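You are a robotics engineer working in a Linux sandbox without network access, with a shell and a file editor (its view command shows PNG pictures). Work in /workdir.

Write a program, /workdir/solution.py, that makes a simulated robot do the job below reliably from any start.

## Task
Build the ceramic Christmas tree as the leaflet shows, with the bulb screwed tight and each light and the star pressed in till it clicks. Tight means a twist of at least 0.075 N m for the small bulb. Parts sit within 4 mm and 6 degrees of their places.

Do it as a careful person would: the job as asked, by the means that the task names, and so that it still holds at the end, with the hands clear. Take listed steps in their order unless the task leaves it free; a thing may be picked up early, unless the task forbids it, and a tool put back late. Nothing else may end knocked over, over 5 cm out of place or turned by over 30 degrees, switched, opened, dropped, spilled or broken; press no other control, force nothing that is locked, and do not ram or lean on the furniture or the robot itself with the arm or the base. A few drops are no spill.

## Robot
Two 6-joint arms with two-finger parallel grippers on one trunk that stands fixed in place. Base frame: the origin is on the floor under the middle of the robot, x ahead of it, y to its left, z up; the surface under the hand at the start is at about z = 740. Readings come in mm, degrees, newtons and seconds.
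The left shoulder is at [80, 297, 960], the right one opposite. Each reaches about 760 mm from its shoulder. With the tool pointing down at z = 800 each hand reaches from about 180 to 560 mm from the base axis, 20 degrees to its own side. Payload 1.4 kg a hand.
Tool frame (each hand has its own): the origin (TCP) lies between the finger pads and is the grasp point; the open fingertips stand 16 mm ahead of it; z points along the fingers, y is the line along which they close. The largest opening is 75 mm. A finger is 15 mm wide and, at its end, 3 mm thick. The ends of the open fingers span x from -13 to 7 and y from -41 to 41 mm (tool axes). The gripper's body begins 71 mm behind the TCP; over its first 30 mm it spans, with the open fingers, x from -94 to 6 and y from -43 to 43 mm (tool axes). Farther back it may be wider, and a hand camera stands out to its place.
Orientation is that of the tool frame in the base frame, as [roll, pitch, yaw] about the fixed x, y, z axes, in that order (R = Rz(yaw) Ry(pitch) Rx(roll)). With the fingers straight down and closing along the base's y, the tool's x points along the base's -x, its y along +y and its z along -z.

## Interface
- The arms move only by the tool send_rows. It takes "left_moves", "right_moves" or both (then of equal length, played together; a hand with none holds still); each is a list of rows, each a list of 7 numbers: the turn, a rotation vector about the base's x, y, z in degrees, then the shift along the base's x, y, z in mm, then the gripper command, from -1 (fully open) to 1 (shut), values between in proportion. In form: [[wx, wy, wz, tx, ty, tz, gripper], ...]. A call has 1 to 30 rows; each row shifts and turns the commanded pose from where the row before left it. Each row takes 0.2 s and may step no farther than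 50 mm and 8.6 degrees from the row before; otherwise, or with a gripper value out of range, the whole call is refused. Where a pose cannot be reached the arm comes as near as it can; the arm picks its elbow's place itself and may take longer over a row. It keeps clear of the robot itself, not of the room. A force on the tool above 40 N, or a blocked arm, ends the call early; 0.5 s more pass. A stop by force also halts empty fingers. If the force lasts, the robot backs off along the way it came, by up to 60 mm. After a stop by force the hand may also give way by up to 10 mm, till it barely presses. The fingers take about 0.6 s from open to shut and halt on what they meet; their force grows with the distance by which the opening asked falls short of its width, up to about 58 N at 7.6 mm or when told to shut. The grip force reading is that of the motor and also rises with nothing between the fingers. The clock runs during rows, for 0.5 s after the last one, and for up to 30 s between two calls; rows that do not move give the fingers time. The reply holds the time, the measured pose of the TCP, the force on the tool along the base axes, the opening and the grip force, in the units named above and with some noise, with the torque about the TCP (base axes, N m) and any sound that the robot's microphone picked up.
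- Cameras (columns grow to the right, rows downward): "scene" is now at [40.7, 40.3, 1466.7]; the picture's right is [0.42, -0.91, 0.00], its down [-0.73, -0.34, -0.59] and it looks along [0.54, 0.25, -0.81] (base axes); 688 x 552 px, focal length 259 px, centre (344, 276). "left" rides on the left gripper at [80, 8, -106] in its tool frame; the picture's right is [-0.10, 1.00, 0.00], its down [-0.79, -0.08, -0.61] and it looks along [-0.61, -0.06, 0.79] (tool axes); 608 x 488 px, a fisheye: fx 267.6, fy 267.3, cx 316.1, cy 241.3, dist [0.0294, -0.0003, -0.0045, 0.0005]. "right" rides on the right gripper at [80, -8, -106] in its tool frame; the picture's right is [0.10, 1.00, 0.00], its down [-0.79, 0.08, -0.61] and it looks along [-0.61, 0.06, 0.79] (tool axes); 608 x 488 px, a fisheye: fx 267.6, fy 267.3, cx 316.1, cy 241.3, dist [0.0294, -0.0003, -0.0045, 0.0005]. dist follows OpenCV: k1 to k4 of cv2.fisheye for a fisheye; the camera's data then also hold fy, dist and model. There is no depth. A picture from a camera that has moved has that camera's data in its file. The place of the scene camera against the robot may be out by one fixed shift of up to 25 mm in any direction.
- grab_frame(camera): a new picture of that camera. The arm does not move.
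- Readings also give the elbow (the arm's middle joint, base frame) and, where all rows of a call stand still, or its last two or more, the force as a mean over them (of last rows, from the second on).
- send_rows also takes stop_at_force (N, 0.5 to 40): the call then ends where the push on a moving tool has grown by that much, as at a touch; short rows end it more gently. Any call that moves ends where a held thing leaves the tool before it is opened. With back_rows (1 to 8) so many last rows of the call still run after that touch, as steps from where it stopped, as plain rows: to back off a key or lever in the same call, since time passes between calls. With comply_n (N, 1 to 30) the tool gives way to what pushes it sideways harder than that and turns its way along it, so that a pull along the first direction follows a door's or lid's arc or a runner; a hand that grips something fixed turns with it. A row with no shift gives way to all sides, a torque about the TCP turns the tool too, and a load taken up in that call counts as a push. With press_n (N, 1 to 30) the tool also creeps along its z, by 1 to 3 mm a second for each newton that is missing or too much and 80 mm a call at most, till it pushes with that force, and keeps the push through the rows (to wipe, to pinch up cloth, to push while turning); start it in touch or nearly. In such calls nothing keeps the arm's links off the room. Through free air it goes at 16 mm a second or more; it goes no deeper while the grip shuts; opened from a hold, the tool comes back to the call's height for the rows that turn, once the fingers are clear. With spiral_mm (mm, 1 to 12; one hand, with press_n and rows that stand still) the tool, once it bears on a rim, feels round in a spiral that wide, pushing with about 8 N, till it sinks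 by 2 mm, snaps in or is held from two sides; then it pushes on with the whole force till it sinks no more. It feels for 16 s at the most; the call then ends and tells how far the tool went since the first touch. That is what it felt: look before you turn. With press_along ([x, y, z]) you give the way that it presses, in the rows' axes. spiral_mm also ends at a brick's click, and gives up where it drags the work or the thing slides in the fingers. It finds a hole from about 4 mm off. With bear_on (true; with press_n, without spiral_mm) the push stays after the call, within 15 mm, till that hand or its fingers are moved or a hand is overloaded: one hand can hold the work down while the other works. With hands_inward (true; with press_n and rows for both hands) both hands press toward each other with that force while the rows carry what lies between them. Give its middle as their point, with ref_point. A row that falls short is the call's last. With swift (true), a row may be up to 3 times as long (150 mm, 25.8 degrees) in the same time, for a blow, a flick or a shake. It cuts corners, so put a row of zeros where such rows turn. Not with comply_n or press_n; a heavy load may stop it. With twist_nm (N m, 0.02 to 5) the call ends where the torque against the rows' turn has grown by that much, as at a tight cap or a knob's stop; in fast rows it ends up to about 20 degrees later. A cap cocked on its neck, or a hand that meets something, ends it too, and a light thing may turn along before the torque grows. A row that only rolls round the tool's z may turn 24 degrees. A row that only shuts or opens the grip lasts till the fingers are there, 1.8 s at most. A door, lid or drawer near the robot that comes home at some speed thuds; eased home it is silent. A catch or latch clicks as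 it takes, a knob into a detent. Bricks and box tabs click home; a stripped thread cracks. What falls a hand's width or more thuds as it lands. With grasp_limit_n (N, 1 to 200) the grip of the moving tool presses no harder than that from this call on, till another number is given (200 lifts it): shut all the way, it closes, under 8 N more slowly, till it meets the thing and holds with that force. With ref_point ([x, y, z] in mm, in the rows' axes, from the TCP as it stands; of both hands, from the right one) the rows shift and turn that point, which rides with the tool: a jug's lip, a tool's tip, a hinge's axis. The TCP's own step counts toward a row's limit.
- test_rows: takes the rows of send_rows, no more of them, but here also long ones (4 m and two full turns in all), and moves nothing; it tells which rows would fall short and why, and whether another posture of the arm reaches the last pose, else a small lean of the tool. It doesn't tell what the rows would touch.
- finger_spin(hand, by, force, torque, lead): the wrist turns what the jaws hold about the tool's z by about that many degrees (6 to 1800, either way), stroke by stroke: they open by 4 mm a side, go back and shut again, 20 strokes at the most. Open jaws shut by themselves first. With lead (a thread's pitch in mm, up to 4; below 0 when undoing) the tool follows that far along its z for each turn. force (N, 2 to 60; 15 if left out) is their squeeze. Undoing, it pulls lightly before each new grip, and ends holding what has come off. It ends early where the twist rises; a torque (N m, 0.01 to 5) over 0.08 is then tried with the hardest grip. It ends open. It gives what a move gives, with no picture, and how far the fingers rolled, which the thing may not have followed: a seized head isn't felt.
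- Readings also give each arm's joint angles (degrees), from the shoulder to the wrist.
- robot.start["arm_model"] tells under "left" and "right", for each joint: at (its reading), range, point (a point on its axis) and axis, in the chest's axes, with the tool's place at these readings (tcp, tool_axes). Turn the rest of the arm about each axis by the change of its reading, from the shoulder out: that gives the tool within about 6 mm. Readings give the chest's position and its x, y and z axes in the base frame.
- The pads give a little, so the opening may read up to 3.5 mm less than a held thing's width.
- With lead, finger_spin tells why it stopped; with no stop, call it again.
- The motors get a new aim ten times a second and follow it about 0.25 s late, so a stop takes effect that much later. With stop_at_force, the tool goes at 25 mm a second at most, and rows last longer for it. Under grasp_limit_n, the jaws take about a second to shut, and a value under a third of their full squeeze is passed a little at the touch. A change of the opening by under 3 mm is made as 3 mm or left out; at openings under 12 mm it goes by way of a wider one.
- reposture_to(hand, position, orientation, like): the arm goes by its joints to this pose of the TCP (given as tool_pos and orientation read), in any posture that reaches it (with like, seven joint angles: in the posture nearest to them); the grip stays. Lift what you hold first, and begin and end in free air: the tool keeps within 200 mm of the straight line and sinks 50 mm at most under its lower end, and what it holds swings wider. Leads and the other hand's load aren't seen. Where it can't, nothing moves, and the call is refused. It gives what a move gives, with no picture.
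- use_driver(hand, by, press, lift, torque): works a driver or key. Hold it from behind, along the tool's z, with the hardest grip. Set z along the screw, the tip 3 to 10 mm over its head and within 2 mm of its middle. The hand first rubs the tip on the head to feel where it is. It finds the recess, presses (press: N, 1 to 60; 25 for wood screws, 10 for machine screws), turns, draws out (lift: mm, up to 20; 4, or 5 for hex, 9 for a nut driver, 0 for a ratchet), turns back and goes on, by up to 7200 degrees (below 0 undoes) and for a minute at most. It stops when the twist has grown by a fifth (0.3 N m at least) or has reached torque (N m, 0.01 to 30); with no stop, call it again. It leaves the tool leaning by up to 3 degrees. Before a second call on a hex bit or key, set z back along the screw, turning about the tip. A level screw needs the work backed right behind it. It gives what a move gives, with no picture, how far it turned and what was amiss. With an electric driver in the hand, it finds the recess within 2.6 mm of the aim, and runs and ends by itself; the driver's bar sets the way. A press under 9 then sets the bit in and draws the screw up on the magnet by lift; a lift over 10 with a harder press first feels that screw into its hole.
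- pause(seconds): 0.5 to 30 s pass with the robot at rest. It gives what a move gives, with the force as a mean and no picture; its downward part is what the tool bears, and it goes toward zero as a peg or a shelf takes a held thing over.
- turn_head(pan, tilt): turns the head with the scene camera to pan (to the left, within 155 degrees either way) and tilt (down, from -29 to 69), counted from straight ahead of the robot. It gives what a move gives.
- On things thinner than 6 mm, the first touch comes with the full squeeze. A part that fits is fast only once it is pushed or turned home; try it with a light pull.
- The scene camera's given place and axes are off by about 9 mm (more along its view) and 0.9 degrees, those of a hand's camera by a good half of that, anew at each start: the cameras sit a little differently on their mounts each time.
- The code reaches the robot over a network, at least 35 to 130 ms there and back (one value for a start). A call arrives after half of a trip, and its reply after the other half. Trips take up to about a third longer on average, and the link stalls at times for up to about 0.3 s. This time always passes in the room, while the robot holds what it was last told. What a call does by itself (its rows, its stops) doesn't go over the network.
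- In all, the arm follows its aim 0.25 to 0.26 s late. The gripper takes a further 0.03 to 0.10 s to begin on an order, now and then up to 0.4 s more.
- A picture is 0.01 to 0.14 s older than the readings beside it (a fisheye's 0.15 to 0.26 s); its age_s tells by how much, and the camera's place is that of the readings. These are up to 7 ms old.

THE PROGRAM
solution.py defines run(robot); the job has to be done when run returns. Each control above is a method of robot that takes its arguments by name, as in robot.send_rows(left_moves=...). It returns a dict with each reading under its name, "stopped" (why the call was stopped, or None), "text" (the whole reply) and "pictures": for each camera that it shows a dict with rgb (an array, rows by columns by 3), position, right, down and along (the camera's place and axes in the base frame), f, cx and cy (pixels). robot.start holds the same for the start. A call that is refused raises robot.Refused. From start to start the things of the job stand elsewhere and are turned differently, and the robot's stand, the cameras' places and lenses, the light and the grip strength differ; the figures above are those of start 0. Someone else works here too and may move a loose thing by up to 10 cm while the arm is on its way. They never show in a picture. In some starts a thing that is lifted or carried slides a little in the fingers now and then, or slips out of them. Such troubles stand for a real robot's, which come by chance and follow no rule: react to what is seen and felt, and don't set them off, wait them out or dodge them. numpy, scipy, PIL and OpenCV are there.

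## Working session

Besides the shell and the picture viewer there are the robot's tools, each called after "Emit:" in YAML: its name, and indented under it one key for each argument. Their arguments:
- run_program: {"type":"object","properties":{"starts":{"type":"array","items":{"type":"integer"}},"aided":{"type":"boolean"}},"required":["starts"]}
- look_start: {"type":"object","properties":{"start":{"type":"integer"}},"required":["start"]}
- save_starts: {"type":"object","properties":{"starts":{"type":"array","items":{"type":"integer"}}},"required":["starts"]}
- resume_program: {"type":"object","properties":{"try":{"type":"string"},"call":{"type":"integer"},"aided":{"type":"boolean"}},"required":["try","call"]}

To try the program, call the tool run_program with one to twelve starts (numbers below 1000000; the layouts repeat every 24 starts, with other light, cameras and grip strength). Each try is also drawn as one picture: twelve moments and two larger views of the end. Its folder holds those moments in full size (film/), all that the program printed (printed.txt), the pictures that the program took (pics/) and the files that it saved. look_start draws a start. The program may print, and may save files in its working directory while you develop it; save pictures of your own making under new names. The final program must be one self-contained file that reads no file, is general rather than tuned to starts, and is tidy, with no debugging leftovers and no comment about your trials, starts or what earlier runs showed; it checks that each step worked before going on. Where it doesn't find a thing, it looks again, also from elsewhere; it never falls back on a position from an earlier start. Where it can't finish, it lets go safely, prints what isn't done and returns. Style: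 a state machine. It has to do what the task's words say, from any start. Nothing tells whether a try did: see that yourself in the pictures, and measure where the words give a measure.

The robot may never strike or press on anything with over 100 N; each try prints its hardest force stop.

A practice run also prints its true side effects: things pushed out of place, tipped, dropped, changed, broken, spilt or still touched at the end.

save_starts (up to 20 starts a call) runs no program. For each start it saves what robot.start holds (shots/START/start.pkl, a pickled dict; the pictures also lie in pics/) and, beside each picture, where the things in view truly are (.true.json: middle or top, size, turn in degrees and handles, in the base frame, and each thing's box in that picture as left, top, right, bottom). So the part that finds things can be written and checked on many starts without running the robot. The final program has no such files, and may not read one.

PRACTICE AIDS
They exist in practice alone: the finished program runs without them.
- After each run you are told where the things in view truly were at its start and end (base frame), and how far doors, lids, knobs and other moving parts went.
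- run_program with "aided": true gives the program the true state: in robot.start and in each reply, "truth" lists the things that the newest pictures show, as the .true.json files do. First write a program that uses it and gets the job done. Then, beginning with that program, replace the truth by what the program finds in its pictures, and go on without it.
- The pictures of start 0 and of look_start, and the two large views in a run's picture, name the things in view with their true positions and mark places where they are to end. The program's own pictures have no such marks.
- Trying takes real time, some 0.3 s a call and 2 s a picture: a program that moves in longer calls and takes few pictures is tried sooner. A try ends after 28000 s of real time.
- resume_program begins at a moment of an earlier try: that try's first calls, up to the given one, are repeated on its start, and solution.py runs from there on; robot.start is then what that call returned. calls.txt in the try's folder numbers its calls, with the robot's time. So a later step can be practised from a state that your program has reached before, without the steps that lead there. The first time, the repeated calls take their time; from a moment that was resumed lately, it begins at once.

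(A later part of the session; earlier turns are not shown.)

```bash
cd /workdir/dev; cat src/30_rig.py
```

```text
# ---------------------------------------------------------------- motion

class Trouble(Exception):
    """A step went wrong in a way that a new attempt may mend."""


class Moved(Trouble):
    """A thing was seen to lie otherwise than was planned for."""


Push = collections.namedtuple("Push", "start lag point by")
# Ways round things: up, and toward the arm's foot. What may slip from the fingers has more low ways to choose from.
ASIDE = ((50, 0), (40, 60), (0, 70), (130, 20), (110, 130), (230, 90))
LOW_ASIDE = ((25, 0), (20, 40), (75, 0), (70, 70), (25, 120), (100, 60), (165, 60))


class Rig:
    """Both arms and their cameras, driven in true coordinates and clear of what the scene holds."""

    def __init__(self, robot, scene):
        self.robot, self.scene, self.clicked = robot, scene, False
        self.left, self.right = Arm("left", robot.start), Arm("right", robot.start)
        self.arms = (self.left, self.right)

    def other(self, arm):
        return self.right if arm is self.left else self.left

    def call(self, control, **arguments):
        """Use one of the robot's controls and take in the reply."""
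        try:
            reply = getattr(self.robot, control)(**arguments)
        except self.robot.Refused as refusal:
            raise Trouble(f"{control} was refused: {refusal}")
        if "left_tool_pos" in reply:
            for arm in self.arms:
                arm.read(reply)
        self.clicked |= any("heard" in line and ("snap" in line or "click" in line)
                            for line in reply["text"].splitlines())
        return reply

    def look(self, arm):
        return View(self.call("grab_frame", camera=arm.name)["pictures"][arm.name], arm)

    def send(self, arm, aims, still, **options):
        """Lead the arm's aim through joint angles, one row each. Returns why it was stopped, or None."""
        poses = [arm.forward(q) for q in [arm.aim, *aims]]
        rows = [[*map(float, turn_of(b[1] @ a[1].T)), *map(float, b[0] - a[0]), arm.grip]
                for a, b in zip(poses, poses[1:] + poses[-1:] * still)]
        for first in range(0, len(rows), 30):
            reply = self.call("send_rows", **{arm.name + "_moves": rows[first:first + 30]}, **options)
            if reply["stopped"] or "out of reach" in reply["text"]:
                arm.aim, arm.push = arm.q.copy(), None
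                return reply["stopped"] or "out of reach"
        arm.aim = np.array([arm.aim, *aims][-1])
        return None

    def play(self, arm, aims, still=2, **options):
        """The same, but an arm that has met something goes back the way it came, and any stop is trouble."""
        way = [arm.aim, *aims]
        fault = self.send(arm, aims, still, **options)
        if fault:
            passed = way[:np.argmin([np.linalg.norm(q - arm.q) for q in way])][::-1]
            if passed and "left the tool" not in fault:
                self.send(arm, self.steps(arm, arm.q, passed[0], 15.0) + passed[1:], 2)
            raise Trouble(f"the {arm.name} arm was stopped: {fault}")

    @staticmethod
    def steps(arm, a, b, speed, ease=1.0):
        """Joint angles from a to b, in steps of at most speed mm that shrink toward the end with an ease over 1."""
        count = 1
        while True:
            path = [b + (a - b) * (1 - k / count) ** ease for k in range(count + 1)]
            poses = [arm.forward(q) for q in path]
            worst = max(max(np.linalg.norm(u[0] - v[0]) / speed,
                            np.linalg.norm(turn_of(u[1] @ v[1].T)) / min(8.0, speed / 3))
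                        for u, v in zip(poses, poses[1:]))
            if worst <= 1:
                return path[1:]
            count = max(count + 1, int(count * worst))

    def lead(self, arm, angles, sides, speed, still=2, ease=1.0):
        """Bring the motors through the given angles, aiming past each by its lag to that side and for the load."""
        aims = [arm.aim]
        for k, (q, side) in enumerate(zip(angles, sides)):
            goal = q + np.where(side > 0, arm.lag[1], arm.lag[-1]) * np.abs(side)
            goal += arm.torques(q, arm.weight * UP) / STIFFNESS
            aims += self.steps(arm, aims[-1], goal, speed, ease if k == len(angles) - 1 else 1.0)
        self.play(arm, aims[1:], still)

    def follow(self, arm, angles, speed, still=2, ease=1.0):
        sides = [np.clip((b - a) / DEAD_BAND, -1, 1) for a, b in zip([arm.q, *angles], angles)]
        self.lead(arm, angles, sides, speed, still, ease)

    @staticmethod
    def track(arm, poses, q):
        """Motor angles along true poses that follow each other closely."""
        angles = []
        for position, rotation in poses:
            q = arm.solve(position, rotation, q)
            if q is None:
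                raise Trouble(f"a pose lies out of the {arm.name} arm's reach")
            angles.append(q)
        return angles

    def shift(self, arm, by, speed=12.0):
        """Move the tool along a straight line, which at the end of its reach bends toward the arm's foot."""
        position, rotation = arm.pose()
        ways = [by + back * unit(np.r_[(arm.foot - position)[:2], 0]) for back in (0, 8, 20, 40)]
        by = next((way for way in ways if arm.solve(position + way, rotation, arm.q) is not None), by)
        shares = np.linspace(0, 1, 2 + int(np.linalg.norm(by) / 15))[1:]
        self.follow(arm, self.track(arm, [(position + k * by, rotation) for k in shares], arm.q), speed, 1)

    def descend(self, arm, position, rotation, drop, speed=8.0, free=True):
        """Come straight down on a pose. Each joint arrives from the same side every time, which makes it exact.

        Where the tool ends in free air, what it falls short by is learnt as the joints' lag.
        """
        heights = np.linspace(drop, 0, 2 + int(drop / 15))
        angles = self.track(arm, [(position + h * UP, rotation) for h in heights], arm.q)
        side = np.where(angles[-1] - angles[-2] < -0.5 * DEAD_BAND, -1, 1)
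        angles = [q - 1.5 * side * DEAD_BAND * h / drop for q, h in zip(angles, heights)]
        self.lead(arm, angles[:1] + angles, [-side] + [side] * len(heights), speed)
        if free:
            for way, lag in arm.lag.items():
                lag += np.where(side == way, 0.4 * np.clip(angles[-1] - arm.q, -1, 1), 0)

    def drive(self, arm, point, stages, speed=10.0):
        """Go through stages of a shift from where the push began and a downward force on a point of the tool.

        The aim runs ahead by what motors and links give under that force, so the tool keeps its line and its lean.
        """
        if arm.push is None:
            arm.push = Push(arm.q.copy(), arm.aim - arm.q, point, np.zeros(3))
        position, rotation = arm.pose(arm.push.start)
        aims = [arm.aim]
        for by, force in stages:
            begin, q = self.track(arm, [(position, rotation), (position + by, rotation)], arm.push.start)
            goal = arm.push.start + arm.push.lag + q - begin
            goal += arm.torques(q, -force * UP, point) * (1 / STIFFNESS + YIELD)
            aims += self.steps(arm, aims[-1], goal, speed if force > 5 or not force else 4.0)
        arm.push = arm.push._replace(by=np.array(by))
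        self.play(arm, aims[1:], 1)

    def press(self, arm, force, point=PAD):
        """Bear down on a point of the tool just where it has come to stand."""
        arm.push = Push(arm.q - YIELD * (arm.aim - arm.q) * STIFFNESS, 0.0, point, np.zeros(3))
        self.drive(arm, point, [(np.zeros(3), force)])

    def ease(self, arm):
        """Take a push off."""
        if arm.push:
            self.drive(arm, arm.push.point, [(arm.push.by, 0)], 15.0)
        arm.push = None

    def jaws(self, arm, gap, force=200.0):
        """Open or shut the fingers to a gap, pressing no harder than force. Returns the gap reached."""
        arm.grip = float(np.clip(1 - gap / 37.5, -1, 1))
        if self.send(arm, [], 4, grasp_limit_n=force):
            self.play(arm, [], 4, grasp_limit_n=force)
        return arm.gap

    def release(self, arm, gap, back=0.0):
        """Take any push off, open the fingers and draw them away."""
        self.ease(arm)
        self.jaws(arm, gap)
        arm.let_go()
        self.shift(arm, 30 * UP - back * arm.pose()[1][:, 2], 15)

    def leave_tree(self, arm):
        """Let go of the tree, if that is what the hand holds."""
        if isinstance(arm.held, Tier) and arm.held.stacked:
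            self.release(arm, arm.held.berth)

    def route(self, arm, goal, obstacles):
        """Joint angles by way of which the arm comes clear to a goal, or None."""
        nodes, loaded = [arm.q, goal, self.rest(arm)], isinstance(arm.held, Piece)
        for q, far in ((arm.q, goal), (goal, arm.q)):
            position, rotation = arm.pose(q)
            inward, onward = unit(np.r_[(arm.foot - position)[:2], 0]), np.r_[(arm.pose(far)[0] - position)[:2], 0]
            ways = [up * UP + back * inward for up, back in ASIDE + LOW_ASIDE * loaded]
            nodes += [arm.solve(position + way, rotation, q) for way in [*ways, 0.5 * onward]]
            nodes.append(np.r_[q[0], self.rest(arm)[1:]])
        nodes = [q for q in nodes if q is not None]
        bodies = [arm.body(q) for q in nodes]
        rooms, heights = [obstacles.room(body) for body in bodies[:2]], [arm.pose(q)[0][2] for q in nodes]
        level = max(heights[:2])

        def length(a, b):
            return np.linalg.norm((a - b)[:, :3], axis=1).max()

        def clear(i, j):
            for share in np.linspace(1, 0, 2 + int(length(bodies[i], bodies[j]) / 15), endpoint=False):
                body = arm.body(nodes[i] + share * (nodes[j] - nodes[i]))
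                needed = min(25, *[room - 3 + 0.1 * length(body, end) for room, end in zip(rooms, bodies)])
                if obstacles.room(body) < needed:
                    return False
            return True

        queue, reached = [(0.0, 0.0, [0])], set()
        while queue:
            _, cost, path = heapq.heappop(queue)
            if path[-1] in reached or (len(path) > 1 and not clear(*path[-2:])):
                continue
            if path[-1] == 1:
                return [nodes[k] for k in path[1:]]
            reached.add(path[-1])
            for k in set(range(len(nodes))) - reached:
                further = cost + 20 + length(bodies[path[-1]], bodies[k]) + 3 * loaded * max(heights[k] - level, 0)
                heapq.heappush(queue, (further + length(bodies[k], bodies[1]), further, path + [k]))
        return None

    @staticmethod
    def rest(arm):
        """Motor angles at which the arm is out of the other's way."""
        yaw = 35 * arm.side
        return arm.solve(np.r_[arm.foot[:2], 1010] + 250 * heading(yaw), attitude(yaw, 15))

    def park(self, arm):
        if isinstance(arm.held, Piece):
            raise Trouble(f"the hand with the {arm.held.name} is in the other's way")
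        self.go(arm, self.rest(arm), insist=False)

    def reset(self, arm):
        self.park(arm)
        self.pin(arm)

    def pin(self, arm):
        """Give the arm its aim outright: a stop or a spin leaves it unknown where exactly the aim lies."""
        position, rotation = arm.forward(arm.aim)
        self.call("reposture_to", hand=arm.name, position=position.tolist(),
                  orientation=Rotation.from_matrix(rotation).as_euler("xyz", degrees=True).tolist(),
                  like=np.insert(arm.aim, 2, 0).tolist())

    def make_way(self, arm, angles):
        """Park the other arm if it stands where this one is to be."""
        other = self.other(arm)
        if min(between_arms(arm.body(q), other.body(other.q)) for q in angles) < 25:
            self.park(other)

    def go(self, arm, goal, insist=True):
        """Travel to the given motor angles. To insist is to park the other arm where that is needed."""
        other = self.other(arm)
        self.leave_tree(arm)
        obstacles = self.scene.obstacles(arm.held, other.held if isinstance(other.held, Piece) else None)
        if insist:
            self.make_way(arm, [goal])
        path = self.route(arm, goal, obstacles.plus(arm=other.body(other.q)))
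        if path is None and insist:
            self.park(other)
            path = self.route(arm, goal, obstacles.plus(arm=other.body(other.q)))
        if path is None:
            raise Trouble(f"the {arm.name} arm finds no clear way")
        self.follow(arm, path, 30.0 if arm.held else 45.0, 5, ease=1.8)

    def hover(self, arm, pose, *rises, insist=True):
        """Travel to a place straight above a pose, by the first of the rises that is within reach."""
        rise = next((rise for rise in rises if arm.solve(pose[0] + rise * UP, pose[1]) is not None), rises[-1])
        self.go(arm, self.track(arm, [(pose[0] + rise * UP, pose[1])], arm.home)[0], insist)

    def vantages(self, arm, target, distances, yaws=either_way(25, 50, 80), pitches=(15, 30, 0, 45)):
        """Motor angles at which the camera has a free view of a target below the fingers."""
        obstacles = self.scene.obstacles(arm.held)
        screens = Obstacles(obstacles.things, [])
        for distance, yaw, pitch in itertools.product(distances, yaws, pitches):
            rotation = attitude(bearing(target - arm.foot) + yaw, pitch)
            camera = target - distance * unit(rotation @ [-0.22, 0, 1])
            q = arm.solve(camera - rotation @ arm.mount()[0], rotation, spare=7)
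            if q is not None and obstacles.room(arm.body(q)) > 25:
                if screens.room(balls(((*camera, 0), (*(target + 70 * unit(camera - target)), 0), 15))) > 0:
                    yield q

    def view(self, arm, target, distances, **choice):
        """A picture of a target, or None where no vantage is free."""
        for q in self.vantages(arm, np.asarray(target, float), distances, **choice):
            self.go(arm, q)
            return self.look(arm)
        return None
```

```bash
cd /workdir/dev; cat src/58_hands.py
```

```text
# ---------------------------------------------------------------- handling

# What the two cameras aim at: the colour and shape for the setting hand's camera, then for the watching one.
SOCKET_MARKS = (("white", SOCKET), ("dark", SOCKET_HOLE))
WELL_MARKS = (("dark", WELL),) * 2
STEM_MARKS = (("dark", lathe([(-14, 9.2), (0, 9.2)])),) * 2


class Guide:
    """Both cameras' sight of a mouth, and of the end of the piece that the right hand is to put into it."""

    def __init__(self, rig, mouth, marks):
        self.rig, self.marks, self.near_mouth, self.far_mouth, self.bias = rig, marks, mouth, mouth, np.zeros(3)

    def offset(self):
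        """The way from the end of the piece to the mouth."""
        arm, piece = self.rig.right, self.rig.right.held
        near, far = self.rig.look(arm), self.rig.look(self.rig.left)
        end, axes = near.tool_at + near.tool_axes @ arm.held_at, near.tool_axes @ arm.held_axes
        parts = np.zeros(4)
        self.near_mouth, parts[0] = sight(near, *self.marks[0], self.near_mouth, 10)
        self.far_mouth, parts[1] = sight(far, *self.marks[1], self.far_mouth, 2.5)
        near_end, parts[2] = sight(near, piece.end_colour, piece.end, end, 10, axes)
        expected = near_end + self.far_mouth - self.near_mouth
        if piece.kind == "bulb":
            far_end, parts[3] = sight_end(far, piece, expected + self.bias, axes, (2, 4, 7, 12))
        else:
            far_end, axes = sight_held(far, piece, expected + self.bias, axes, near.tool_axes[:, 1])
            far_end, parts[3] = sight_end(far, piece, far_end, axes, (1.0,))
        if parts.min() < 0.45:
            raise Trouble(f"the {piece.name} and its place are not seen well enough")
        if axes[2, 2] < np.cos(np.radians(10.5)):
            raise Trouble(f"the {piece.name} hangs askew in the fingers")
        arm.held_at, self.bias = near.tool_axes.T @ (near_end - near.tool_at), far_end - expected
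        return crossing(near, self.near_mouth, far, self.far_mouth) - crossing(near, near_end, far, far_end)

    def depth(self):
        """How far below the mouth the end of the piece lies."""
        view = self.rig.look(self.rig.right)
        end = view.tool_at + view.tool_axes @ self.rig.right.held_at
        seen, part = sight(view, *self.marks[0], np.r_[end[:2], self.near_mouth[2]], 10)
        return seen[2] - end[2] if part > 0.45 and apart(seen, end) < 2.5 else 0.0


class Hands:
    """Taking, putting, turning and pressing things, each with its check."""

    def __init__(self, rig, scene):
        self.rig, self.scene, self.left, self.right = rig, scene, rig.left, rig.right

    def check_place(self, thing, arm, within):
        """Look whether a thing still lies as was planned for. Returns by how much it has turned."""
        view = self.rig.look(arm)
        follow_board(view, self.scene)
        was = copy.copy(thing)
        if not find_again(view, self.scene, thing):
            raise Trouble(f"the {thing.name} is not where it was")
        turned = 0.0
        if isinstance(thing, Piece):
            find_neighbours(view, self.scene, thing)
            turned = wrap(thing.yaw - was.yaw, 360 if thing.lying else 180) + 90 * (thing.lying != was.lying)
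        if abs(turned) > 15 or apart(thing.middle, was.middle) > within:
            raise Moved(f"the {thing.name} lies otherwise than was thought")
        return turned

    def take(self, thing, grasp, look=True):
        """Look at a thing from just above it, come down and shut the fingers on it."""
        rig, arm = self.rig, grasp.arm
        rig.leave_tree(arm)
        self.scene.failures.append((thing.middle, grasp))
        pose = thing.grasp(grasp.yaw, grasp.pitch, grasp.slide)
        rig.make_way(arm, rig.track(arm, [pose], arm.home))
        if arm.gap < max(grasp.gap, 50) - 3:
            rig.jaws(arm, max(grasp.gap, 50))
        rig.hover(arm, pose, RISE, 35)
        yaw = grasp.yaw + (self.check_place(thing, arm, 12) if look else 0.0)
        position, rotation = thing.grasp(yaw, grasp.pitch, grasp.slide)
        if arm.solve(position, rotation, arm.q, 1.2) is None:
            raise Moved(f"the {thing.name} lies farther off than was thought")
        beside = Obstacles([piece for piece in self.scene.pieces if piece is not thing], []).balls
        if between(arm.hand(position + 4 * UP, rotation, grasp.gap), beside) < -2.5:
            raise Moved(f"a piece lies in the fingers' way beside the {thing.name}")
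        if arm.gap > grasp.gap + 3:
            rig.jaws(arm, grasp.gap)
        rig.descend(arm, position, rotation, 30, 10, free=isinstance(thing, Tier))
        self.shut(thing, grasp._replace(yaw=yaw))
        self.scene.failures.pop()

    def shut(self, thing, grasp):
        """Shut the fingers on a thing, barely touching what it lies on. An awkward grasp is made low and gently."""
        rig, arm, lying = self.rig, grasp.arm, isinstance(thing, Piece) and thing.lying
        skew = abs(wrap(grasp.yaw - thing.yaw, 180)) * lying
        awkward, endwise = lying and (grasp.pitch >= 45 or grasp.slide or skew > 10), skew > 60
        for _ in range(3 if awkward else 0):
            if arm.force[2] < 2.5:
                rig.shift(arm, -1.3 * UP)
        if arm.force[2] > 5.5:
            rig.shift(arm, (arm.force[2] - 3) / 5 * UP)
        gap = rig.jaws(arm, 0, 15 if awkward else 30 if thing.kind == "bulb" else 200)
        least, most = 2 if endwise or grasp.slide else thing.width - 5, (thing.length if endwise else thing.width) + 3
        if not least < gap < most:
            raise Trouble(f"the {thing.name} is not well in the fingers")
        arm.take_up(thing, holding(thing, grasp))

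    @staticmethod
    def check_grip(arm):
        if arm.gap < 2.0:
            raise Trouble(f"the {arm.held.name} has left the fingers")

    def lift(self, arm, by=RISE):
        arm.weight = arm.held.weight
        self.rig.shift(arm, by * UP)
        self.check_grip(arm)

    def lay(self, arm, laid):
        """Lay the held piece down."""
        piece, (position, rotation) = arm.held, laying(laid, arm.hold)
        bulk = placed(arm.bulk, position, rotation)
        position = position + max(laid.middle[2] - laid.radius - (bulk[:, 2] - bulk[:, 3]).min() - 1, 0) * UP
        self.rig.hover(arm, (position, rotation), RISE)
        self.check_grip(arm)
        self.rig.descend(arm, position, rotation, 30, 10, free=False)
        piece.lie_as(laid)
        self.rig.release(arm, max(arm.hold.gap, 24))

    def put_down(self, arm):
        """Lower what is held till it touches, and let go."""
        rows = {arm.name + "_moves": [[0, 0, 0, 0, 0, -12, arm.grip]] * 30}
        self.rig.call("send_rows", stop_at_force=4, **rows)
        arm.aim, arm.push = arm.q.copy(), None
        self.rig.release(arm, 75)

    def move(self, piece, grasp, laid):
        self.take(piece, grasp)
        self.lift(grasp.arm)
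        self.lay(grasp.arm, laid)

    def rake(self, piece, stroke):
        """Lay the shut fingers flat on a piece and roll it nearer."""
        rig, arm, (position, rotation) = self.rig, stroke.arm, stroke.pose
        rig.leave_tree(arm)
        rig.jaws(arm, 0)
        rig.hover(arm, stroke.pose, RISE)
        self.check_place(piece, arm, 10)
        rig.descend(arm, position, rotation, 30, 6, free=False)
        rig.follow(arm, rig.track(arm, [(position + k / 4 * stroke.pull, rotation) for k in range(1, 5)], arm.q), 2.5)
        rig.shift(arm, RISE * UP, 6)
        if not find_again(rig.look(arm), self.scene, piece):
            raise Trouble(f"the {piece.name} has rolled out of sight")

    def check_hang(self):
        """Look how the tier hangs in the left hand: it may have slid in the fingers."""
        arm, seen, view = self.left, copy.copy(self.left.held), self.rig.look(self.left)
        foot, noise = view.tool_at + view.tool_axes @ arm.held_at, np.array([1.0, 1.0, 3.5])
        seen.foot, seen.level, seen.axes = foot, foot[2], turn([0, 0, bearing(view.tool_axes @ arm.held_axes[:, 0])])
        if fit_tier(view, seen, 15) > 2:
            arm.held_at = arm.held_at + view.tool_axes.T @ (seen.foot - foot - np.clip(seen.foot - foot, -noise, noise))

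    def stand(self, foot, yaw, rise):
        """Set the held tier or base on a place. Returns how much higher than expected it has come to rest."""
        rig, arm, tier = self.rig, self.left, self.left.held
        pose = arm.holding_upright(foot, yaw)
        rig.hover(arm, pose, rise)
        self.check_grip(arm)
        rig.descend(arm, pose[0] + 18 * UP, pose[1], rise - 18, 10)
        if tier.count:
            self.check_hang()
        rig.descend(arm, *arm.holding_upright(foot, yaw), 18, 5, free=False)
        arm.weight = 0.0
        rig.press(arm, 1)
        rig.press(arm, 3)
        tier.foot, tier.axes = np.array(foot), turn([0, 0, bearing(arm.pose()[1] @ arm.held_axes[:, 0])])
        rig.ease(arm)
        return arm.where(arm.held_at)[2] - foot[2]

    def swing(self, tier, socket, station, side=90):
        """Take a stacked tier by its collar and turn it till a socket points to the station.

        The hand ends with its heading so many degrees to the side of the station. A turned tier creeps toward the
        hand within its play; the middle one is shoved the other way, so that these offsets do not add up.
        """
        rig, arm, shove = self.rig, self.left, 4 * (tier is self.scene.tiers[1]) * heading(station + side)

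        def due():
            return wrap(station - tier.yaw - 360 * socket / tier.count)

        for _ in range(5):
            for most in (185, 160, 135):
                start = np.clip(side - due(), 50, most)
                if arm.solve(*tier.grasp(station + start, HOLDING_PITCH, 38)) is not None:
                    break
            self.take(tier, Grasp(arm, station + start, HOLDING_PITCH, tier.berth))
            by = np.clip(due(), side - start - 10, side - start + 10)
            shares = np.linspace(0, 1, 3 + int(abs(by) / 10))
            poses = [tier.grasp(station + start + by * k, HOLDING_PITCH, 2) for k in shares]
            angles = rig.track(arm, [(at + k * shove, facing) for k, (at, facing) in zip(shares, poses)], arm.q)
            rig.make_way(arm, angles[::2])
            if abs(by) > 1:
                arm.weight = tier.weight
                rig.follow(arm, angles, 20, 2, 1.5)
                arm.weight = 0.0
                tier.axes = turn([0, 0, bearing(arm.pose()[1] @ arm.held_axes[:, 0])])
            if abs(due()) < 5:
                return
        raise Trouble(f"the {tier.name} does not turn")

    def screw(self, torque):
        """Take the bulb anew from above and give it a turn. Returns whether that was stopped by the given twist."""
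        rig, arm, base = self.rig, self.left, self.scene.base
        rotation = attitude(bearing(base.foot - arm.foot))
        rig.make_way(arm, rig.track(arm, [(base.foot + 74 * UP, rotation)], arm.home))
        rig.hover(arm, (base.foot + 74 * UP, rotation), 50, 40)
        rig.jaws(arm, 50)
        if not find_again(rig.look(arm), self.scene, base):
            raise Trouble("the base is not where it was")
        self.scene.carry_along(base)
        rig.descend(arm, base.foot + 74 * UP, rotation, 35)
        if not 16 < rig.jaws(arm, 0, 15) < 25:
            self.scene.fitted.clear()
            raise Trouble("the bulb does not stand in its socket")
        reply = rig.call("finger_spin", hand=arm.name, by=360, force=15, torque=torque, lead=2)
        arm.aim = arm.q.copy()
        rig.jaws(arm, 50)
        rig.shift(arm, (base.foot[2] + 124 - arm.pose()[0][2]) * UP)
        rig.pin(arm)
        return "twist" in (reply["stopped"] or "")

    def insert(self, mouth, yaw, marks):
        """Sink the piece in the right hand into a mouth that the left camera has found. Returns the way to it.

        It comes down a little short of the mouth and slides on under a light push, till it drops in.
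        """
        rig, arm, piece, short = self.rig, self.right, self.right.held, -heading(yaw)
        position, rotation = arm.holding_upright(mouth, yaw)
        rig.hover(arm, (position, rotation), 18, insist=False)
        self.check_grip(arm)
        guide, leeways, rig.clicked = Guide(rig, mouth, marks), itertools.cycle(either_way(1.2)), False
        start = position = arm.pose()[0]
        leeway = next(leeways)
        for attempt in range(12):
            miss, slack = guide.offset() - leeway * short, 0.1 * min(attempt, 6)
            ahead, aside, below = miss @ turn([0, 0, yaw])
            position = position + (miss + 4 * UP + short) * (1.0 if attempt < 2 else 0.6)
            if apart(position, start) > 22:
                break
            if attempt and abs(ahead - 1) < 1.1 + slack and abs(aside) < 0.55 + slack and -8 < below < -1:
                rig.drive(arm, arm.held_at, [(miss + short + 0.5 * UP, 0.1), (miss + short - 0.5 * UP, 3),
                                             (miss + 0.3 * short - 6 * UP, 3)])
                depth = guide.depth()
                if 1.2 < depth <= 2.4:
                    rig.drive(arm, arm.held_at, [(miss - 7 * UP, 6)])
                    depth = guide.depth()
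                if rig.clicked or depth > 2.4:
                    return miss
                rig.ease(arm)
                leeway = next(leeways)
            rig.descend(arm, position, rotation, 12)
        raise Trouble(f"the {piece.name} does not find its way in")

    def click(self, way):
        """Press the piece in the right hand home, ever harder till it is heard to click."""
        for stages in ([(7, 11), (10, 16)], [(12, 19)], [(13, 22)], [(15, 22)]):
            self.rig.drive(self.right, self.right.held_at, [(way - depth * UP, force) for depth, force in stages])
            if self.rig.clicked:
                return
        raise Trouble(f"the {self.right.held.name} does not click")

    def watch(self, mouth, station, skew=0):
        """The left camera's view of a mouth from the side, from where it leaves room for the right hand's piece."""
        rig, arm, right, setting = self.rig, self.left, self.right, attitude(station + 180, 55)
        angles = rig.track(right, [(mouth + rise * UP - setting @ PAD, setting) for rise in (50, 25)], right.home)
        angles += [right.q] * (right.held is not None)
        obstacles = self.scene.obstacles(right.held).plus(arm=np.vstack([right.body(q, 25) for q in angles]))
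        rig.jaws(arm, 75)
        for distance, side, pitch in itertools.product((225, 250, 275), either_way(15, 30), (50, 40, 30, 20)):
            rotation = attitude(station + 90 + side + skew, pitch)
            camera = mouth - distance * heading(station + 90 + side + skew) + 0.36 * distance * UP
            q = arm.solve(camera - rotation @ arm.mount()[0], rotation, spare=3)
            if q is not None and obstacles.room(arm.body(q)) > 18:
                rig.go(arm, q, insist=right.held is None)
                return rig.look(arm)
        raise Trouble("the left camera finds no place to watch from")
```

```bash
cd /workdir/dev; cat src/55_plan.py src/20_arm.py
```

```text
# ---------------------------------------------------------------- planning

Grasp = collections.namedtuple("Grasp", "arm yaw pitch gap slide", defaults=[0.0])
Stroke = collections.namedtuple("Stroke", "arm pose pull")
# Pitches of the right hand as it sets a piece in upright. The higher tiers leave less room beside the left hand.
SETTING_PITCHES = {"bulb": (55,), "red": (55, 65, 50), "yellow": (55, 65, 50), "blue": (65,), "star": (55,)}
HOLDING_PITCH = 25
RISE = 45.0


def fits(arm, pose, gap, obstacles, rise=RISE, spare=3.0):
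    """Whether an arm can come straight down on a pose, with room to spare. With under none, a finger may brush."""
    position, rotation = pose
    if np.linalg.norm(position - rotation @ [44, 0, 240] - arm.foot) > 600:
        return False
    hand = arm.hand(position + 4 * UP, rotation, gap)
    hand[2 * len(FINGER):, 3] += max(2 * spare, 4 - spare)
    shut = arm.hand(position + 4 * UP, rotation, max(gap - 17, 0))[:2 * len(FINGER)]
    if obstacles.room(hand) < spare or between(shut, obstacles.balls) < spare:
        return False
    low = arm.solve(position, rotation, spare=max(spare + 1, 1.5))
    high = None if low is None else arm.solve(position + rise * UP, rotation, low, spare=max(spare + 1, 1.5))
    return high is not None and min(obstacles.room(arm.body(high, gap)), obstacles.room(arm.body(low)[-6:])) > 8


def holding(thing, grasp):
    """A grasp with its heading counted from that of the piece as it would lie: the fingers pull it square."""
    if isinstance(thing, Tier):
        return grasp
    if not thing.lying:
        return grasp._replace(yaw=0, pitch=grasp.pitch - 90)
    return grasp._replace(yaw=90 * round((grasp.yaw - thing.yaw) / 90))


def laying(laid, hold):
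    """Pose of the tool that lays a piece down."""
    position, rotation = laid.grasp(laid.yaw + hold.yaw, max(hold.pitch, -35), hold.slide)
    return position + (1.0 + 0.3 * max(-35 - hold.pitch, 0)) * UP, rotation


class Planner:
    """Chooses grasps and places."""

    def __init__(self, scene, left, right):
        self.scene, self.left, self.right = scene, left, right
        self.holder = NO_BALLS

    def settle(self, place, station):
        """Keep the room free that the left arm takes up while it holds the tiers down."""
        poses = [tier.at(place).grasp(station + 90, HOLDING_PITCH) for tier in self.scene.tiers]
        self.holder = np.vstack([self.left.body(self.left.solve(*pose), 50) for pose in poses])

    def nearer_first(self, piece):
        return sorted((self.left, self.right), key=lambda arm: apart(arm.foot, piece.middle))

    def workable(self, thing, grasps, obstacles, spare=3.0):
        """Those grasps that have room and have not failed on a thing that lay just so."""
        failed = [grasp for place, grasp in self.scene.failures if apart(place, thing.middle) < 10]
        for grasp in grasps:
            if not any(grasp.arm is old.arm and grasp.pitch == old.pitch and abs(wrap(grasp.yaw - old.yaw)) < 10
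                       for old in failed):
                if fits(grasp.arm, thing.grasp(grasp.yaw, grasp.pitch, grasp.slide), grasp.gap, obstacles, spare=spare):
                    yield grasp

    def for_setting(self, piece, obstacles):
        """A grasp with which the right hand can set the piece in, or None."""
        pitches, gap = SETTING_PITCHES[piece.kind], piece.width + 17
        if piece.lying:
            ways = [(piece.yaw, pitch - 90 + 18 * (piece.axes[2, 2] > 0.2)) for pitch in pitches if pitch >= 55]
        elif piece.kind == "star":
            ways = [(piece.yaw + way + skew, pitches[0]) for skew in either_way(15, 30) for way in (0, 180)]
            gap = 40
        else:
            ways = [(bearing(piece.foot - self.right.foot) + side, pitch)
                    for pitch in pitches for side in either_way(25, 50, 75)]
        for grasp in self.workable(piece, [Grasp(self.right, *way, gap) for way in ways], obstacles):
            position, rotation = piece.grasp(grasp.yaw, grasp.pitch)
            angles = [self.right.solve(position + rise * UP, rotation) for rise in (0, RISE)]
            if all(q is not None and between_arms(self.right.body(q, 50), self.holder) > 35 for q in angles):
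                return grasp
        return None

    def for_moving(self, piece, obstacles, easy=False):
        """Grasps with which the piece can be lifted and laid down, the better first."""
        arms, width, pitches = self.nearer_first(piece), piece.width, (10, 25, -10, 35, 45, -25, -35)

        def lengthwise(gap, skews=(0,), slides=(0,), pitches=pitches):
            return [Grasp(arm, piece.yaw + way + skew, pitch, gap + 0.2 * abs(skew), slide) for skew in skews
                    for slide in slides for pitch in pitches for arm in arms for way in (0, 180)]

        if not piece.lying:
            sideways = [Grasp(arm, bearing(piece.foot - arm.foot) + side, pitch, 28)
                        for arm in arms for pitch in (50, 45) for side in either_way(25, 50, 75)]
            yield from self.workable(piece, sideways, obstacles)
            return
        yield from self.workable(piece, lengthwise(width + 17) + lengthwise(width + 10, either_way(15)), obstacles)
        if not easy and piece.kind != "star":
            endwise = lengthwise(piece.length - 2, (90,), pitches=(*pitches, 50))
            askew = lengthwise(width + 10, either_way(15, 30), either_way(7), (*pitches, 50))
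            by_peg = lengthwise(13, either_way(15), (-14,)) * (piece.kind in COLOURS)
            for spare in (3.0, 1.0, -1.5):
                yield from self.workable(piece, endwise + askew + by_peg, obstacles, spare)

    def resting_places(self, piece, obstacles, ready=True):
        """The piece laid in free places: ready for the right hand to set it in, or else just easy to take again."""
        for place in self.scene.places():
            if obstacles.room(np.array([[*place[:2], place[2] + 48, 0]])) > 44:
                yaws = bearing(place - self.right.foot) + np.array([-90, 90, -70, 70, -105, 105])
                for yaw in yaws if ready else range(0, 360, 90):
                    laid = Piece.laid(piece.kind, place, yaw, place[2])
                    if between(placed(laid.bulk(), laid.foot, laid.axes), obstacles.balls) > 24:
                        if self.for_setting(laid, obstacles) if ready else any(self.for_moving(laid, obstacles, True)):
                            yield laid

    def place_for(self, piece, grasps, later=()):
        """One of the grasps, and a place to lay the piece that stays handy once the later things stand. Or None.

        The last few places that are ready for setting are kept for pieces that are due at once.
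        """
        now = self.scene.obstacles(piece)
        then = now.plus(later)
        ready = list(self.resting_places(piece, then))
        aside = (laid for laid in self.resting_places(piece, then, False)
                 if all(apart(laid.middle, other.middle) > 60 for other in [piece, *ready]))
        scarce = later and len({tuple(laid.middle.round()) for laid in ready}) < 4
        for places in (aside, ready) if scarce else (ready, aside):
            for grasp in grasps:
                places, fresh = itertools.tee(places)
                for laid in fresh:
                    if fits(grasp.arm, laying(laid, grasp), grasp.gap, now):
                        return grasp, laid
        return None

    def detour(self, piece, later=()):
        """A grasp on a piece and a better place for it, or None."""
        grasps = itertools.islice(self.for_moving(piece, self.scene.obstacles(piece)), 8)
        holds = {holding(piece, grasp): grasp for grasp in list(grasps)[::-1]}
        choice = holds and self.place_for(piece, list(holds)[::-1], later)
        return (holds[choice[0]], choice[1]) if choice else None

    def stroke(self, piece):
        """How shut fingers, laid flat on a piece that cannot be taken where it lies, can roll it nearer. Or None."""
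        obstacles = self.scene.obstacles(piece)
        ways = itertools.product((24, 19, 14, 9), either_way(20, 40), self.nearer_first(piece), (55, 60, 45), (90, -90))
        for beyond, side, arm, pitch, spin in ways if piece.lying else ():
            out = heading(bearing(piece.middle - arm.foot) + side)
            rotation = attitude(bearing(out), pitch) @ turn([0, 0, spin])
            position, pull = piece.middle + beyond * out - rotation @ [3, 0, 16], -(beyond + 16) * out
            if obstacles.room(np.array([[*(piece.middle - 25 * out + 11 * UP), 0]])) > 14 and all(
                    fits(arm, (at, rotation), 0, obstacles, spare=0.5) for at in (position, position + pull)):
                return Stroke(arm, (position, rotation), pull)
        return None

    def hindered(self, piece, later):
        """Whether a piece had better be moved before the later things stand."""
        then = self.scene.obstacles(piece).plus(later)
        return not (self.for_setting(piece, then) or any(self.for_moving(piece, then, easy=True)))

    def for_carrying(self, tier, foot, yaw, pitches=(20, 30, 10, 40, 50), spare=3.0):
        """A grasp on a tier or the base, and a heading near yaw at which it can be set on a place. Or None."""
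        arm, goal = self.left, copy.copy(tier)
        goal.foot, obstacles = foot, self.scene.obstacles(tier)
        grasps = [Grasp(arm, bearing(tier.foot - arm.foot) + side, pitch, 75)
                  for pitch in pitches for side in either_way(20, 45)]
        for grasp in self.workable(tier, grasps, obstacles, spare):
            for side in either_way(20, 40, 60):
                if fits(arm, goal.grasp(yaw + side, grasp.pitch), 60, obstacles, tier.clearance, spare):
                    return grasp, yaw + side
        return None

    def for_drawing(self, tier):
        """A grasp on a far tier, a heading, and a free place nearer to the arm on which to set it. Or None."""
        obstacles, out = self.scene.obstacles(tier), bearing(tier.foot - self.left.foot)
        rim = np.array([[*((tier.ring + 7) * heading(a) + 25 * UP), 0] for a in range(0, 360, 20)])
        for spare, back, side in itertools.product((3.0, 0.5), (130, 100, 70, 40), either_way(30)):
            place = np.r_[(tier.foot - back * heading(out + side))[:2], TABLE]
            if obstacles.room(rim + [*place, 0]) > 15:
                carry = self.for_carrying(tier, place, out, (55, 60, 65, 70, 74, 78), spare)
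                if carry:
                    return *carry, place
        return None

    def station(self, place, obstacles):
        """Bearing from a tree at this place on which the right hand can set in all lights and the star, or None."""
        for station in bearing(self.right.foot - place) + np.array(either_way(10, 20, 30)):
            poses = [(self.left, np.r_[place[:2], 820], attitude(bearing(place - self.left.foot)))]
            for tier in self.scene.tiers:
                ghost = tier.at(place)
                mouth = ghost.foot + tier.mouth * UP + tier.ring * heading(station)
                poses += [(self.left, *ghost.grasp(station + 90 + turn_by, HOLDING_PITCH))
                          for turn_by in (0, 360 / tier.count)]
                poses += [(self.right, *Piece.stood(tier.colour, mouth).grasp(station + 180, pitch))
                          for pitch in SETTING_PITCHES[tier.colour][:2]]
            star = Piece.stood("star", ghost.foot + ghost.height * UP)
            poses.append((self.right, *star.grasp(station + 180, SETTING_PITCHES["star"][0])))
            if all(fits(arm, pose, 60, obstacles, 32) for arm, *pose in poses):
                return station
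        return None

    def site(self):
        """The nearest place for the base at which both arms can do all their work, and its station. Or None."""
        scene, base = self.scene, self.scene.base
        fixed = scene.obstacles(base, *[piece for piece in scene.pieces if piece.kind != "star"])

        def cost(place):
            return apart(place, base.foot) + 40 * len(self.in_the_way(place))

        for step, margin in ((12, 1.0), (7, 0.4)):
            grid = [base.foot + [x, y, 0] for x in np.arange(-28, 15) * step for y in np.arange(-28, 23) * step]
            for place in sorted((place for place in grid if apart(place, base.foot) < 250), key=cost):
                moved = margin * (apart(place, base.foot) > 1)
                rim = np.array([[*place[:2], 790, 0]]) + [[*(85 * heading(a)), 0] for a in range(0, 360, 15)]
                near, far = apart(place, self.left.foot), apart(place, self.right.foot)
                if 320 + 10 * moved < near < 452 - 12 * moved and far < 660 - 15 * moved:
                    if not moved or min(fixed.room(rim - [0, 0, 28, 0]), fixed.room(rim) - 10) > 15 * margin:
                        station = self.station(place, fixed)
                        if station is not None:
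                            return place, station
        return None

    def in_the_way(self, place):
        """The pieces that the base would come near on its way to a place."""
        start = self.scene.base.foot
        way = np.linspace(start, place, 8)[:, :2]
        return [piece for piece in self.scene.pieces if apart(place, start) > 1
                and cdist(way, placed(piece.bulk(), piece.foot, piece.axes)[:, :2]).min() < 90]


# ---------------------------------------------------------------- arms

JOINTS = [0, 1, 3, 4, 5, 6]
STRAIGHT = 17.0  # degrees at which the elbow is all but straight
DEAD_BAND = np.array([0.05, 0.2, 0.15, 0.45, 0.45, 0.45])  # degrees by which friction holds each joint back
PLAY = np.array([0.07, 0.0, 0.0, 0.03, 0.09, 0.08])  # degrees of backlash behind each motor
STIFFNESS = np.array([6.5, 6.5, 6.5, 0.21, 0.18, 0.18])  # N m a degree between aim and motor
SAG = np.array([0.0, 0.045, 0.0, 0.42, 1.1, 0.0])  # degrees a N m between motor and link, under the arm's weight
YIELD = np.array([0.02, 0.02, 0.02, 0.85, 1.5, 0.0])  # the same under a load on the tool
# Calibration: joint offsets, camera shift and turn on its mount, shift and lean of the arm's foot.
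SPREAD = np.array([2.5, 2.5, 2.5, 2.5, 2.5, 2.5, 6, 6, 6, 1.5, 1.5, 1.5, 10, 10, 5, 1, 1])
PAD = np.array([0.0, 0.0, 10.0])


def balls(*chains):
    """Balls as rows of x, y, z and radius, from chains given by their first ball, last ball and count."""
    return np.concatenate([np.linspace(first, last, count) for first, last, count in chains])


NO_BALLS = np.zeros((0, 4))
FINGER = balls(((5, 1.5, 15, 1.5), (-5, 1.5, 15, 1.5), 3),
               ((5, 1, 7, 1), (5, 1, -70, 1), 9), ((5, 4, 7, 1), (5, 21, -65, 1), 9),
               ((-11, 1, 8, 1), (-60, 1, -39, 1), 8), ((-11, 3.5, 8, 1), (-60, 9, -39, 1), 8),
               ((-68, 1, -44, 1), (-93, 1, -53, 1), 4), ((-68, 10, -44, 1), (-93, 13, -53, 1), 4),
               ((-8, 6, -15, 5), (-30, 10, -60, 10), 4), ((-45, 7, -50, 7), (-87, 7, -63, 7), 4))
HAND = balls(((-10, -38, -85, 14), (-10, 38, -85, 14), 5), ((-78, -38, -85, 14), (-78, 38, -85, 14), 5),
             ((-44, 0, -105, 42), (-44, 0, -240, 48), 5), ((-10, 0, -115, 6), (65, 0, -113, 10), 7))


class Arm:
    """Kinematics of one arm, both as its motors read it and as it truly stands."""

    def __init__(self, name, start):
        self.name, self.side = name, 1 if name == "left" else -1
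        model, chest = start["arm_model"][name], np.array(start["chest position"], float)
        self.home = np.array(model["at"], float)[JOINTS]
        self.limits = np.array(model["range"], float)[JOINTS]
        self.points = np.array(model["point"], float)[JOINTS] + chest
        self.axes = unit(np.array(model["axis"], float)[JOINTS])
        self.tcp = np.array(model["tcp"], float) + chest
        self.tool = Rotation.from_matrix(np.array(model["tool_axes"]).T).as_matrix()
        self.foot = self.points[0]
        self.calibration, self.gains = np.zeros(17), None
        self.q, self.drift, self.grip = self.home.copy(), np.zeros(6), -1.0
        self.lag, self.push = {1: DEAD_BAND.copy(), -1: -DEAD_BAND}, None
        self.read(start)
        self.aim = self.q.copy()
        self.let_go()
        position, rotation = self.forward(self.q)
        picture = start["pictures"][name]
        self.lens_at = rotation.T @ (np.array(picture["position"]) - position)
        self.lens_axes = rotation.T @ picture_axes(picture)

    def chain(self, q):
        rotation, shift, points, axes = np.eye(3), np.zeros(3), [], []
        for point, axis, angle in zip(self.points, self.axes, q - self.home):
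            points.append(rotation @ point + shift)
            axes.append(rotation @ axis)
            step = turn(axis * angle)
            shift = shift + rotation @ (point - step @ point)
            rotation = rotation @ step
        return rotation @ self.tcp + shift, rotation @ self.tool, np.array(points), np.array(axes)

    def forward(self, q):
        return self.chain(q)[:2]

    def inverse(self, position, rotation, q):
        """Joint angles near q for a pose as read, and what is left of the error."""
        q, weight, left = np.array(q, float), np.array([1, 1, 1, 4, 4, 4.0]), []
        for _ in range(30):
            at, facing, points, axes = self.chain(q)
            miss = cv2.Rodrigues(rotation @ facing.T)[0][:, 0]
            error = np.r_[position - at, np.degrees(miss)] * weight
            left.append(np.linalg.norm(error))
            if left[-1] < 0.01 or (len(left) > 8 and left[-1] > 0.9 * left[-4]):
                break
            jac = np.vstack([np.radians(np.cross(axes, at - points).T), axes.T]) * weight[:, None]
            step = np.linalg.solve(jac.T @ jac + (0.002 + 0.05 * min(left[-1], 20)) * np.eye(6), jac.T @ error)
            q = np.clip(q + step * min(1, 25 / np.abs(step).max()), *self.limits.T)
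        return q, left[-1]

    def read(self, reply):
        """Take new readings, and from their change the side on which each joint's play lies."""
        self.force = np.array(reply[self.name + "_ft_force"], float)
        self.gap = float(reply[self.name + "_finger_gap"])
        rotation = Rotation.from_euler("xyz", reply[self.name + "_orientation"], degrees=True).as_matrix()
        rough = np.array(reply[self.name + "_joint angles"], float)[JOINTS]
        q = self.inverse(np.array(reply[self.name + "_tool_pos"], float), rotation, rough)[0]
        self.drift = np.clip(self.drift + np.where(np.abs(q - self.q) > 0.08, q - self.q, 0) / 0.12, -1, 1)
        self.q = q

    def torques(self, q, force, point=PAD):
        """What each joint has to give for a point of the tool to exert a force."""
        at, facing, points, axes = self.chain(q)
        return np.cross(axes, at + facing @ point - points) @ force / 1000

    def effort(self):
        """What each joint gives toward a push."""
        return (self.aim - self.q) * STIFFNESS * bool(self.push)

    def bend(self, q, drift):
        """How far the links lie from the motors under their weight and that of the load, and by their play."""
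        at, facing, points, axes = self.chain(q)
        centres = np.vstack([(points[1:5] + points[2:6]) / 2, at + facing @ [-38, 0, -105], at + facing @ PAD])
        weights = np.array([11.8, 8.8, 4.4, 3.9, 6.9, self.weight]) / 1000
        torque = np.zeros(6)
        for i in (1, 3, 4):
            torque[i] = axes[i] @ cross(UP, weights[i - 1:] @ (centres[i - 1:] - points[i]))
        return SAG * torque - PLAY * drift

    def true_pose(self, bent, calibration):
        position, rotation = self.forward(bent + calibration[:6])
        lean = turn([calibration[15], calibration[16], 0])
        return self.foot + lean @ (position - self.foot) + calibration[12:15], lean @ rotation

    def pose(self, q=None):
        """True pose of the tool, now or at the given motor angles."""
        drift = self.drift if q is None else 0.0
        q = self.q if q is None else q
        return self.true_pose(q + self.bend(q, drift), self.calibration)

    def where(self, point):
        """True place of a point of the tool."""
        position, rotation = self.pose()
        return position + rotation @ point

    def mount(self, calibration=None):
        """True place and axes of the camera in the tool frame."""
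        c = self.calibration if calibration is None else calibration
        return self.lens_at + c[6:9], turn(c[9:12]) @ self.lens_axes

    def solve(self, position, rotation, seed=None, spare=1.0):
        """Motor angles for a true pose, or None where it lies out of reach."""
        c = self.calibration
        lean = turn([c[15], c[16], 0]).T
        position = self.foot + lean @ (np.asarray(position, float) - c[12:15] - self.foot)
        bent, error = self.inverse(position, lean @ rotation, self.home if seed is None else seed)
        q = bent - c[:6]
        margin = min((q - self.limits[:, 0]).min(), (self.limits[:, 1] - q).min(), (q[2] - STRAIGHT) / 4)
        if error > 0.3 or margin < spare:
            return None
        return q - self.bend(q, 0.0)

    def hand(self, position, rotation, gap):
        """Balls that cover the hand at a pose."""
        finger = FINGER + [0, gap / 2, 0, 0]
        return placed(np.vstack([finger, finger * [1, -1, 1, 1], HAND, [*self.lens_at, 16]]), position, rotation)

    def body(self, q, gap=None):
        """Balls that cover the hand, its load and, last, the forearm."""
        points = self.chain(q)[2] + self.calibration[12:15]
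        forearm = balls(((*points[2], 50), (*points[3], 48), 6))
        pose = self.pose(q)
        return np.vstack([self.hand(*pose, self.gap if gap is None else gap), placed(self.bulk, *pose), forearm])

    def take_up(self, thing, hold):
        """Note that the hand holds a thing, and how that lies in it: the fingers have drawn it to their middle."""
        position, rotation = self.pose()
        self.held, self.hold, self.held_axes = thing, hold, rotation.T @ thing.axes
        self.held_at = rotation.T @ (thing.foot - position) - [0, rotation[:, 1] @ (thing.middle - position), 0]
        self.bulk, self.taken_from = placed(thing.bulk(), self.held_at, self.held_axes), thing.foot.copy()

    def holding_upright(self, foot, yaw):
        """Pose of the tool, at a heading, with which what it holds stands upright on a place."""
        down = -self.held_axes[:, 2]
        rotation = attitude(yaw, np.degrees(np.arctan2(down[0], down[2])))
        return foot - rotation @ self.held_at, rotation

    def let_go(self):
        self.held, self.weight, self.bulk = None, 0.0, NO_BALLS


def placed(rows, position, rotation):
    return np.c_[rows[:, :3] @ rotation.T + position, rows[:, 3]]


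def picture_axes(picture):
    return Rotation.from_matrix(np.array([picture["right"], picture["down"], picture["along"]]).T).as_matrix()
```

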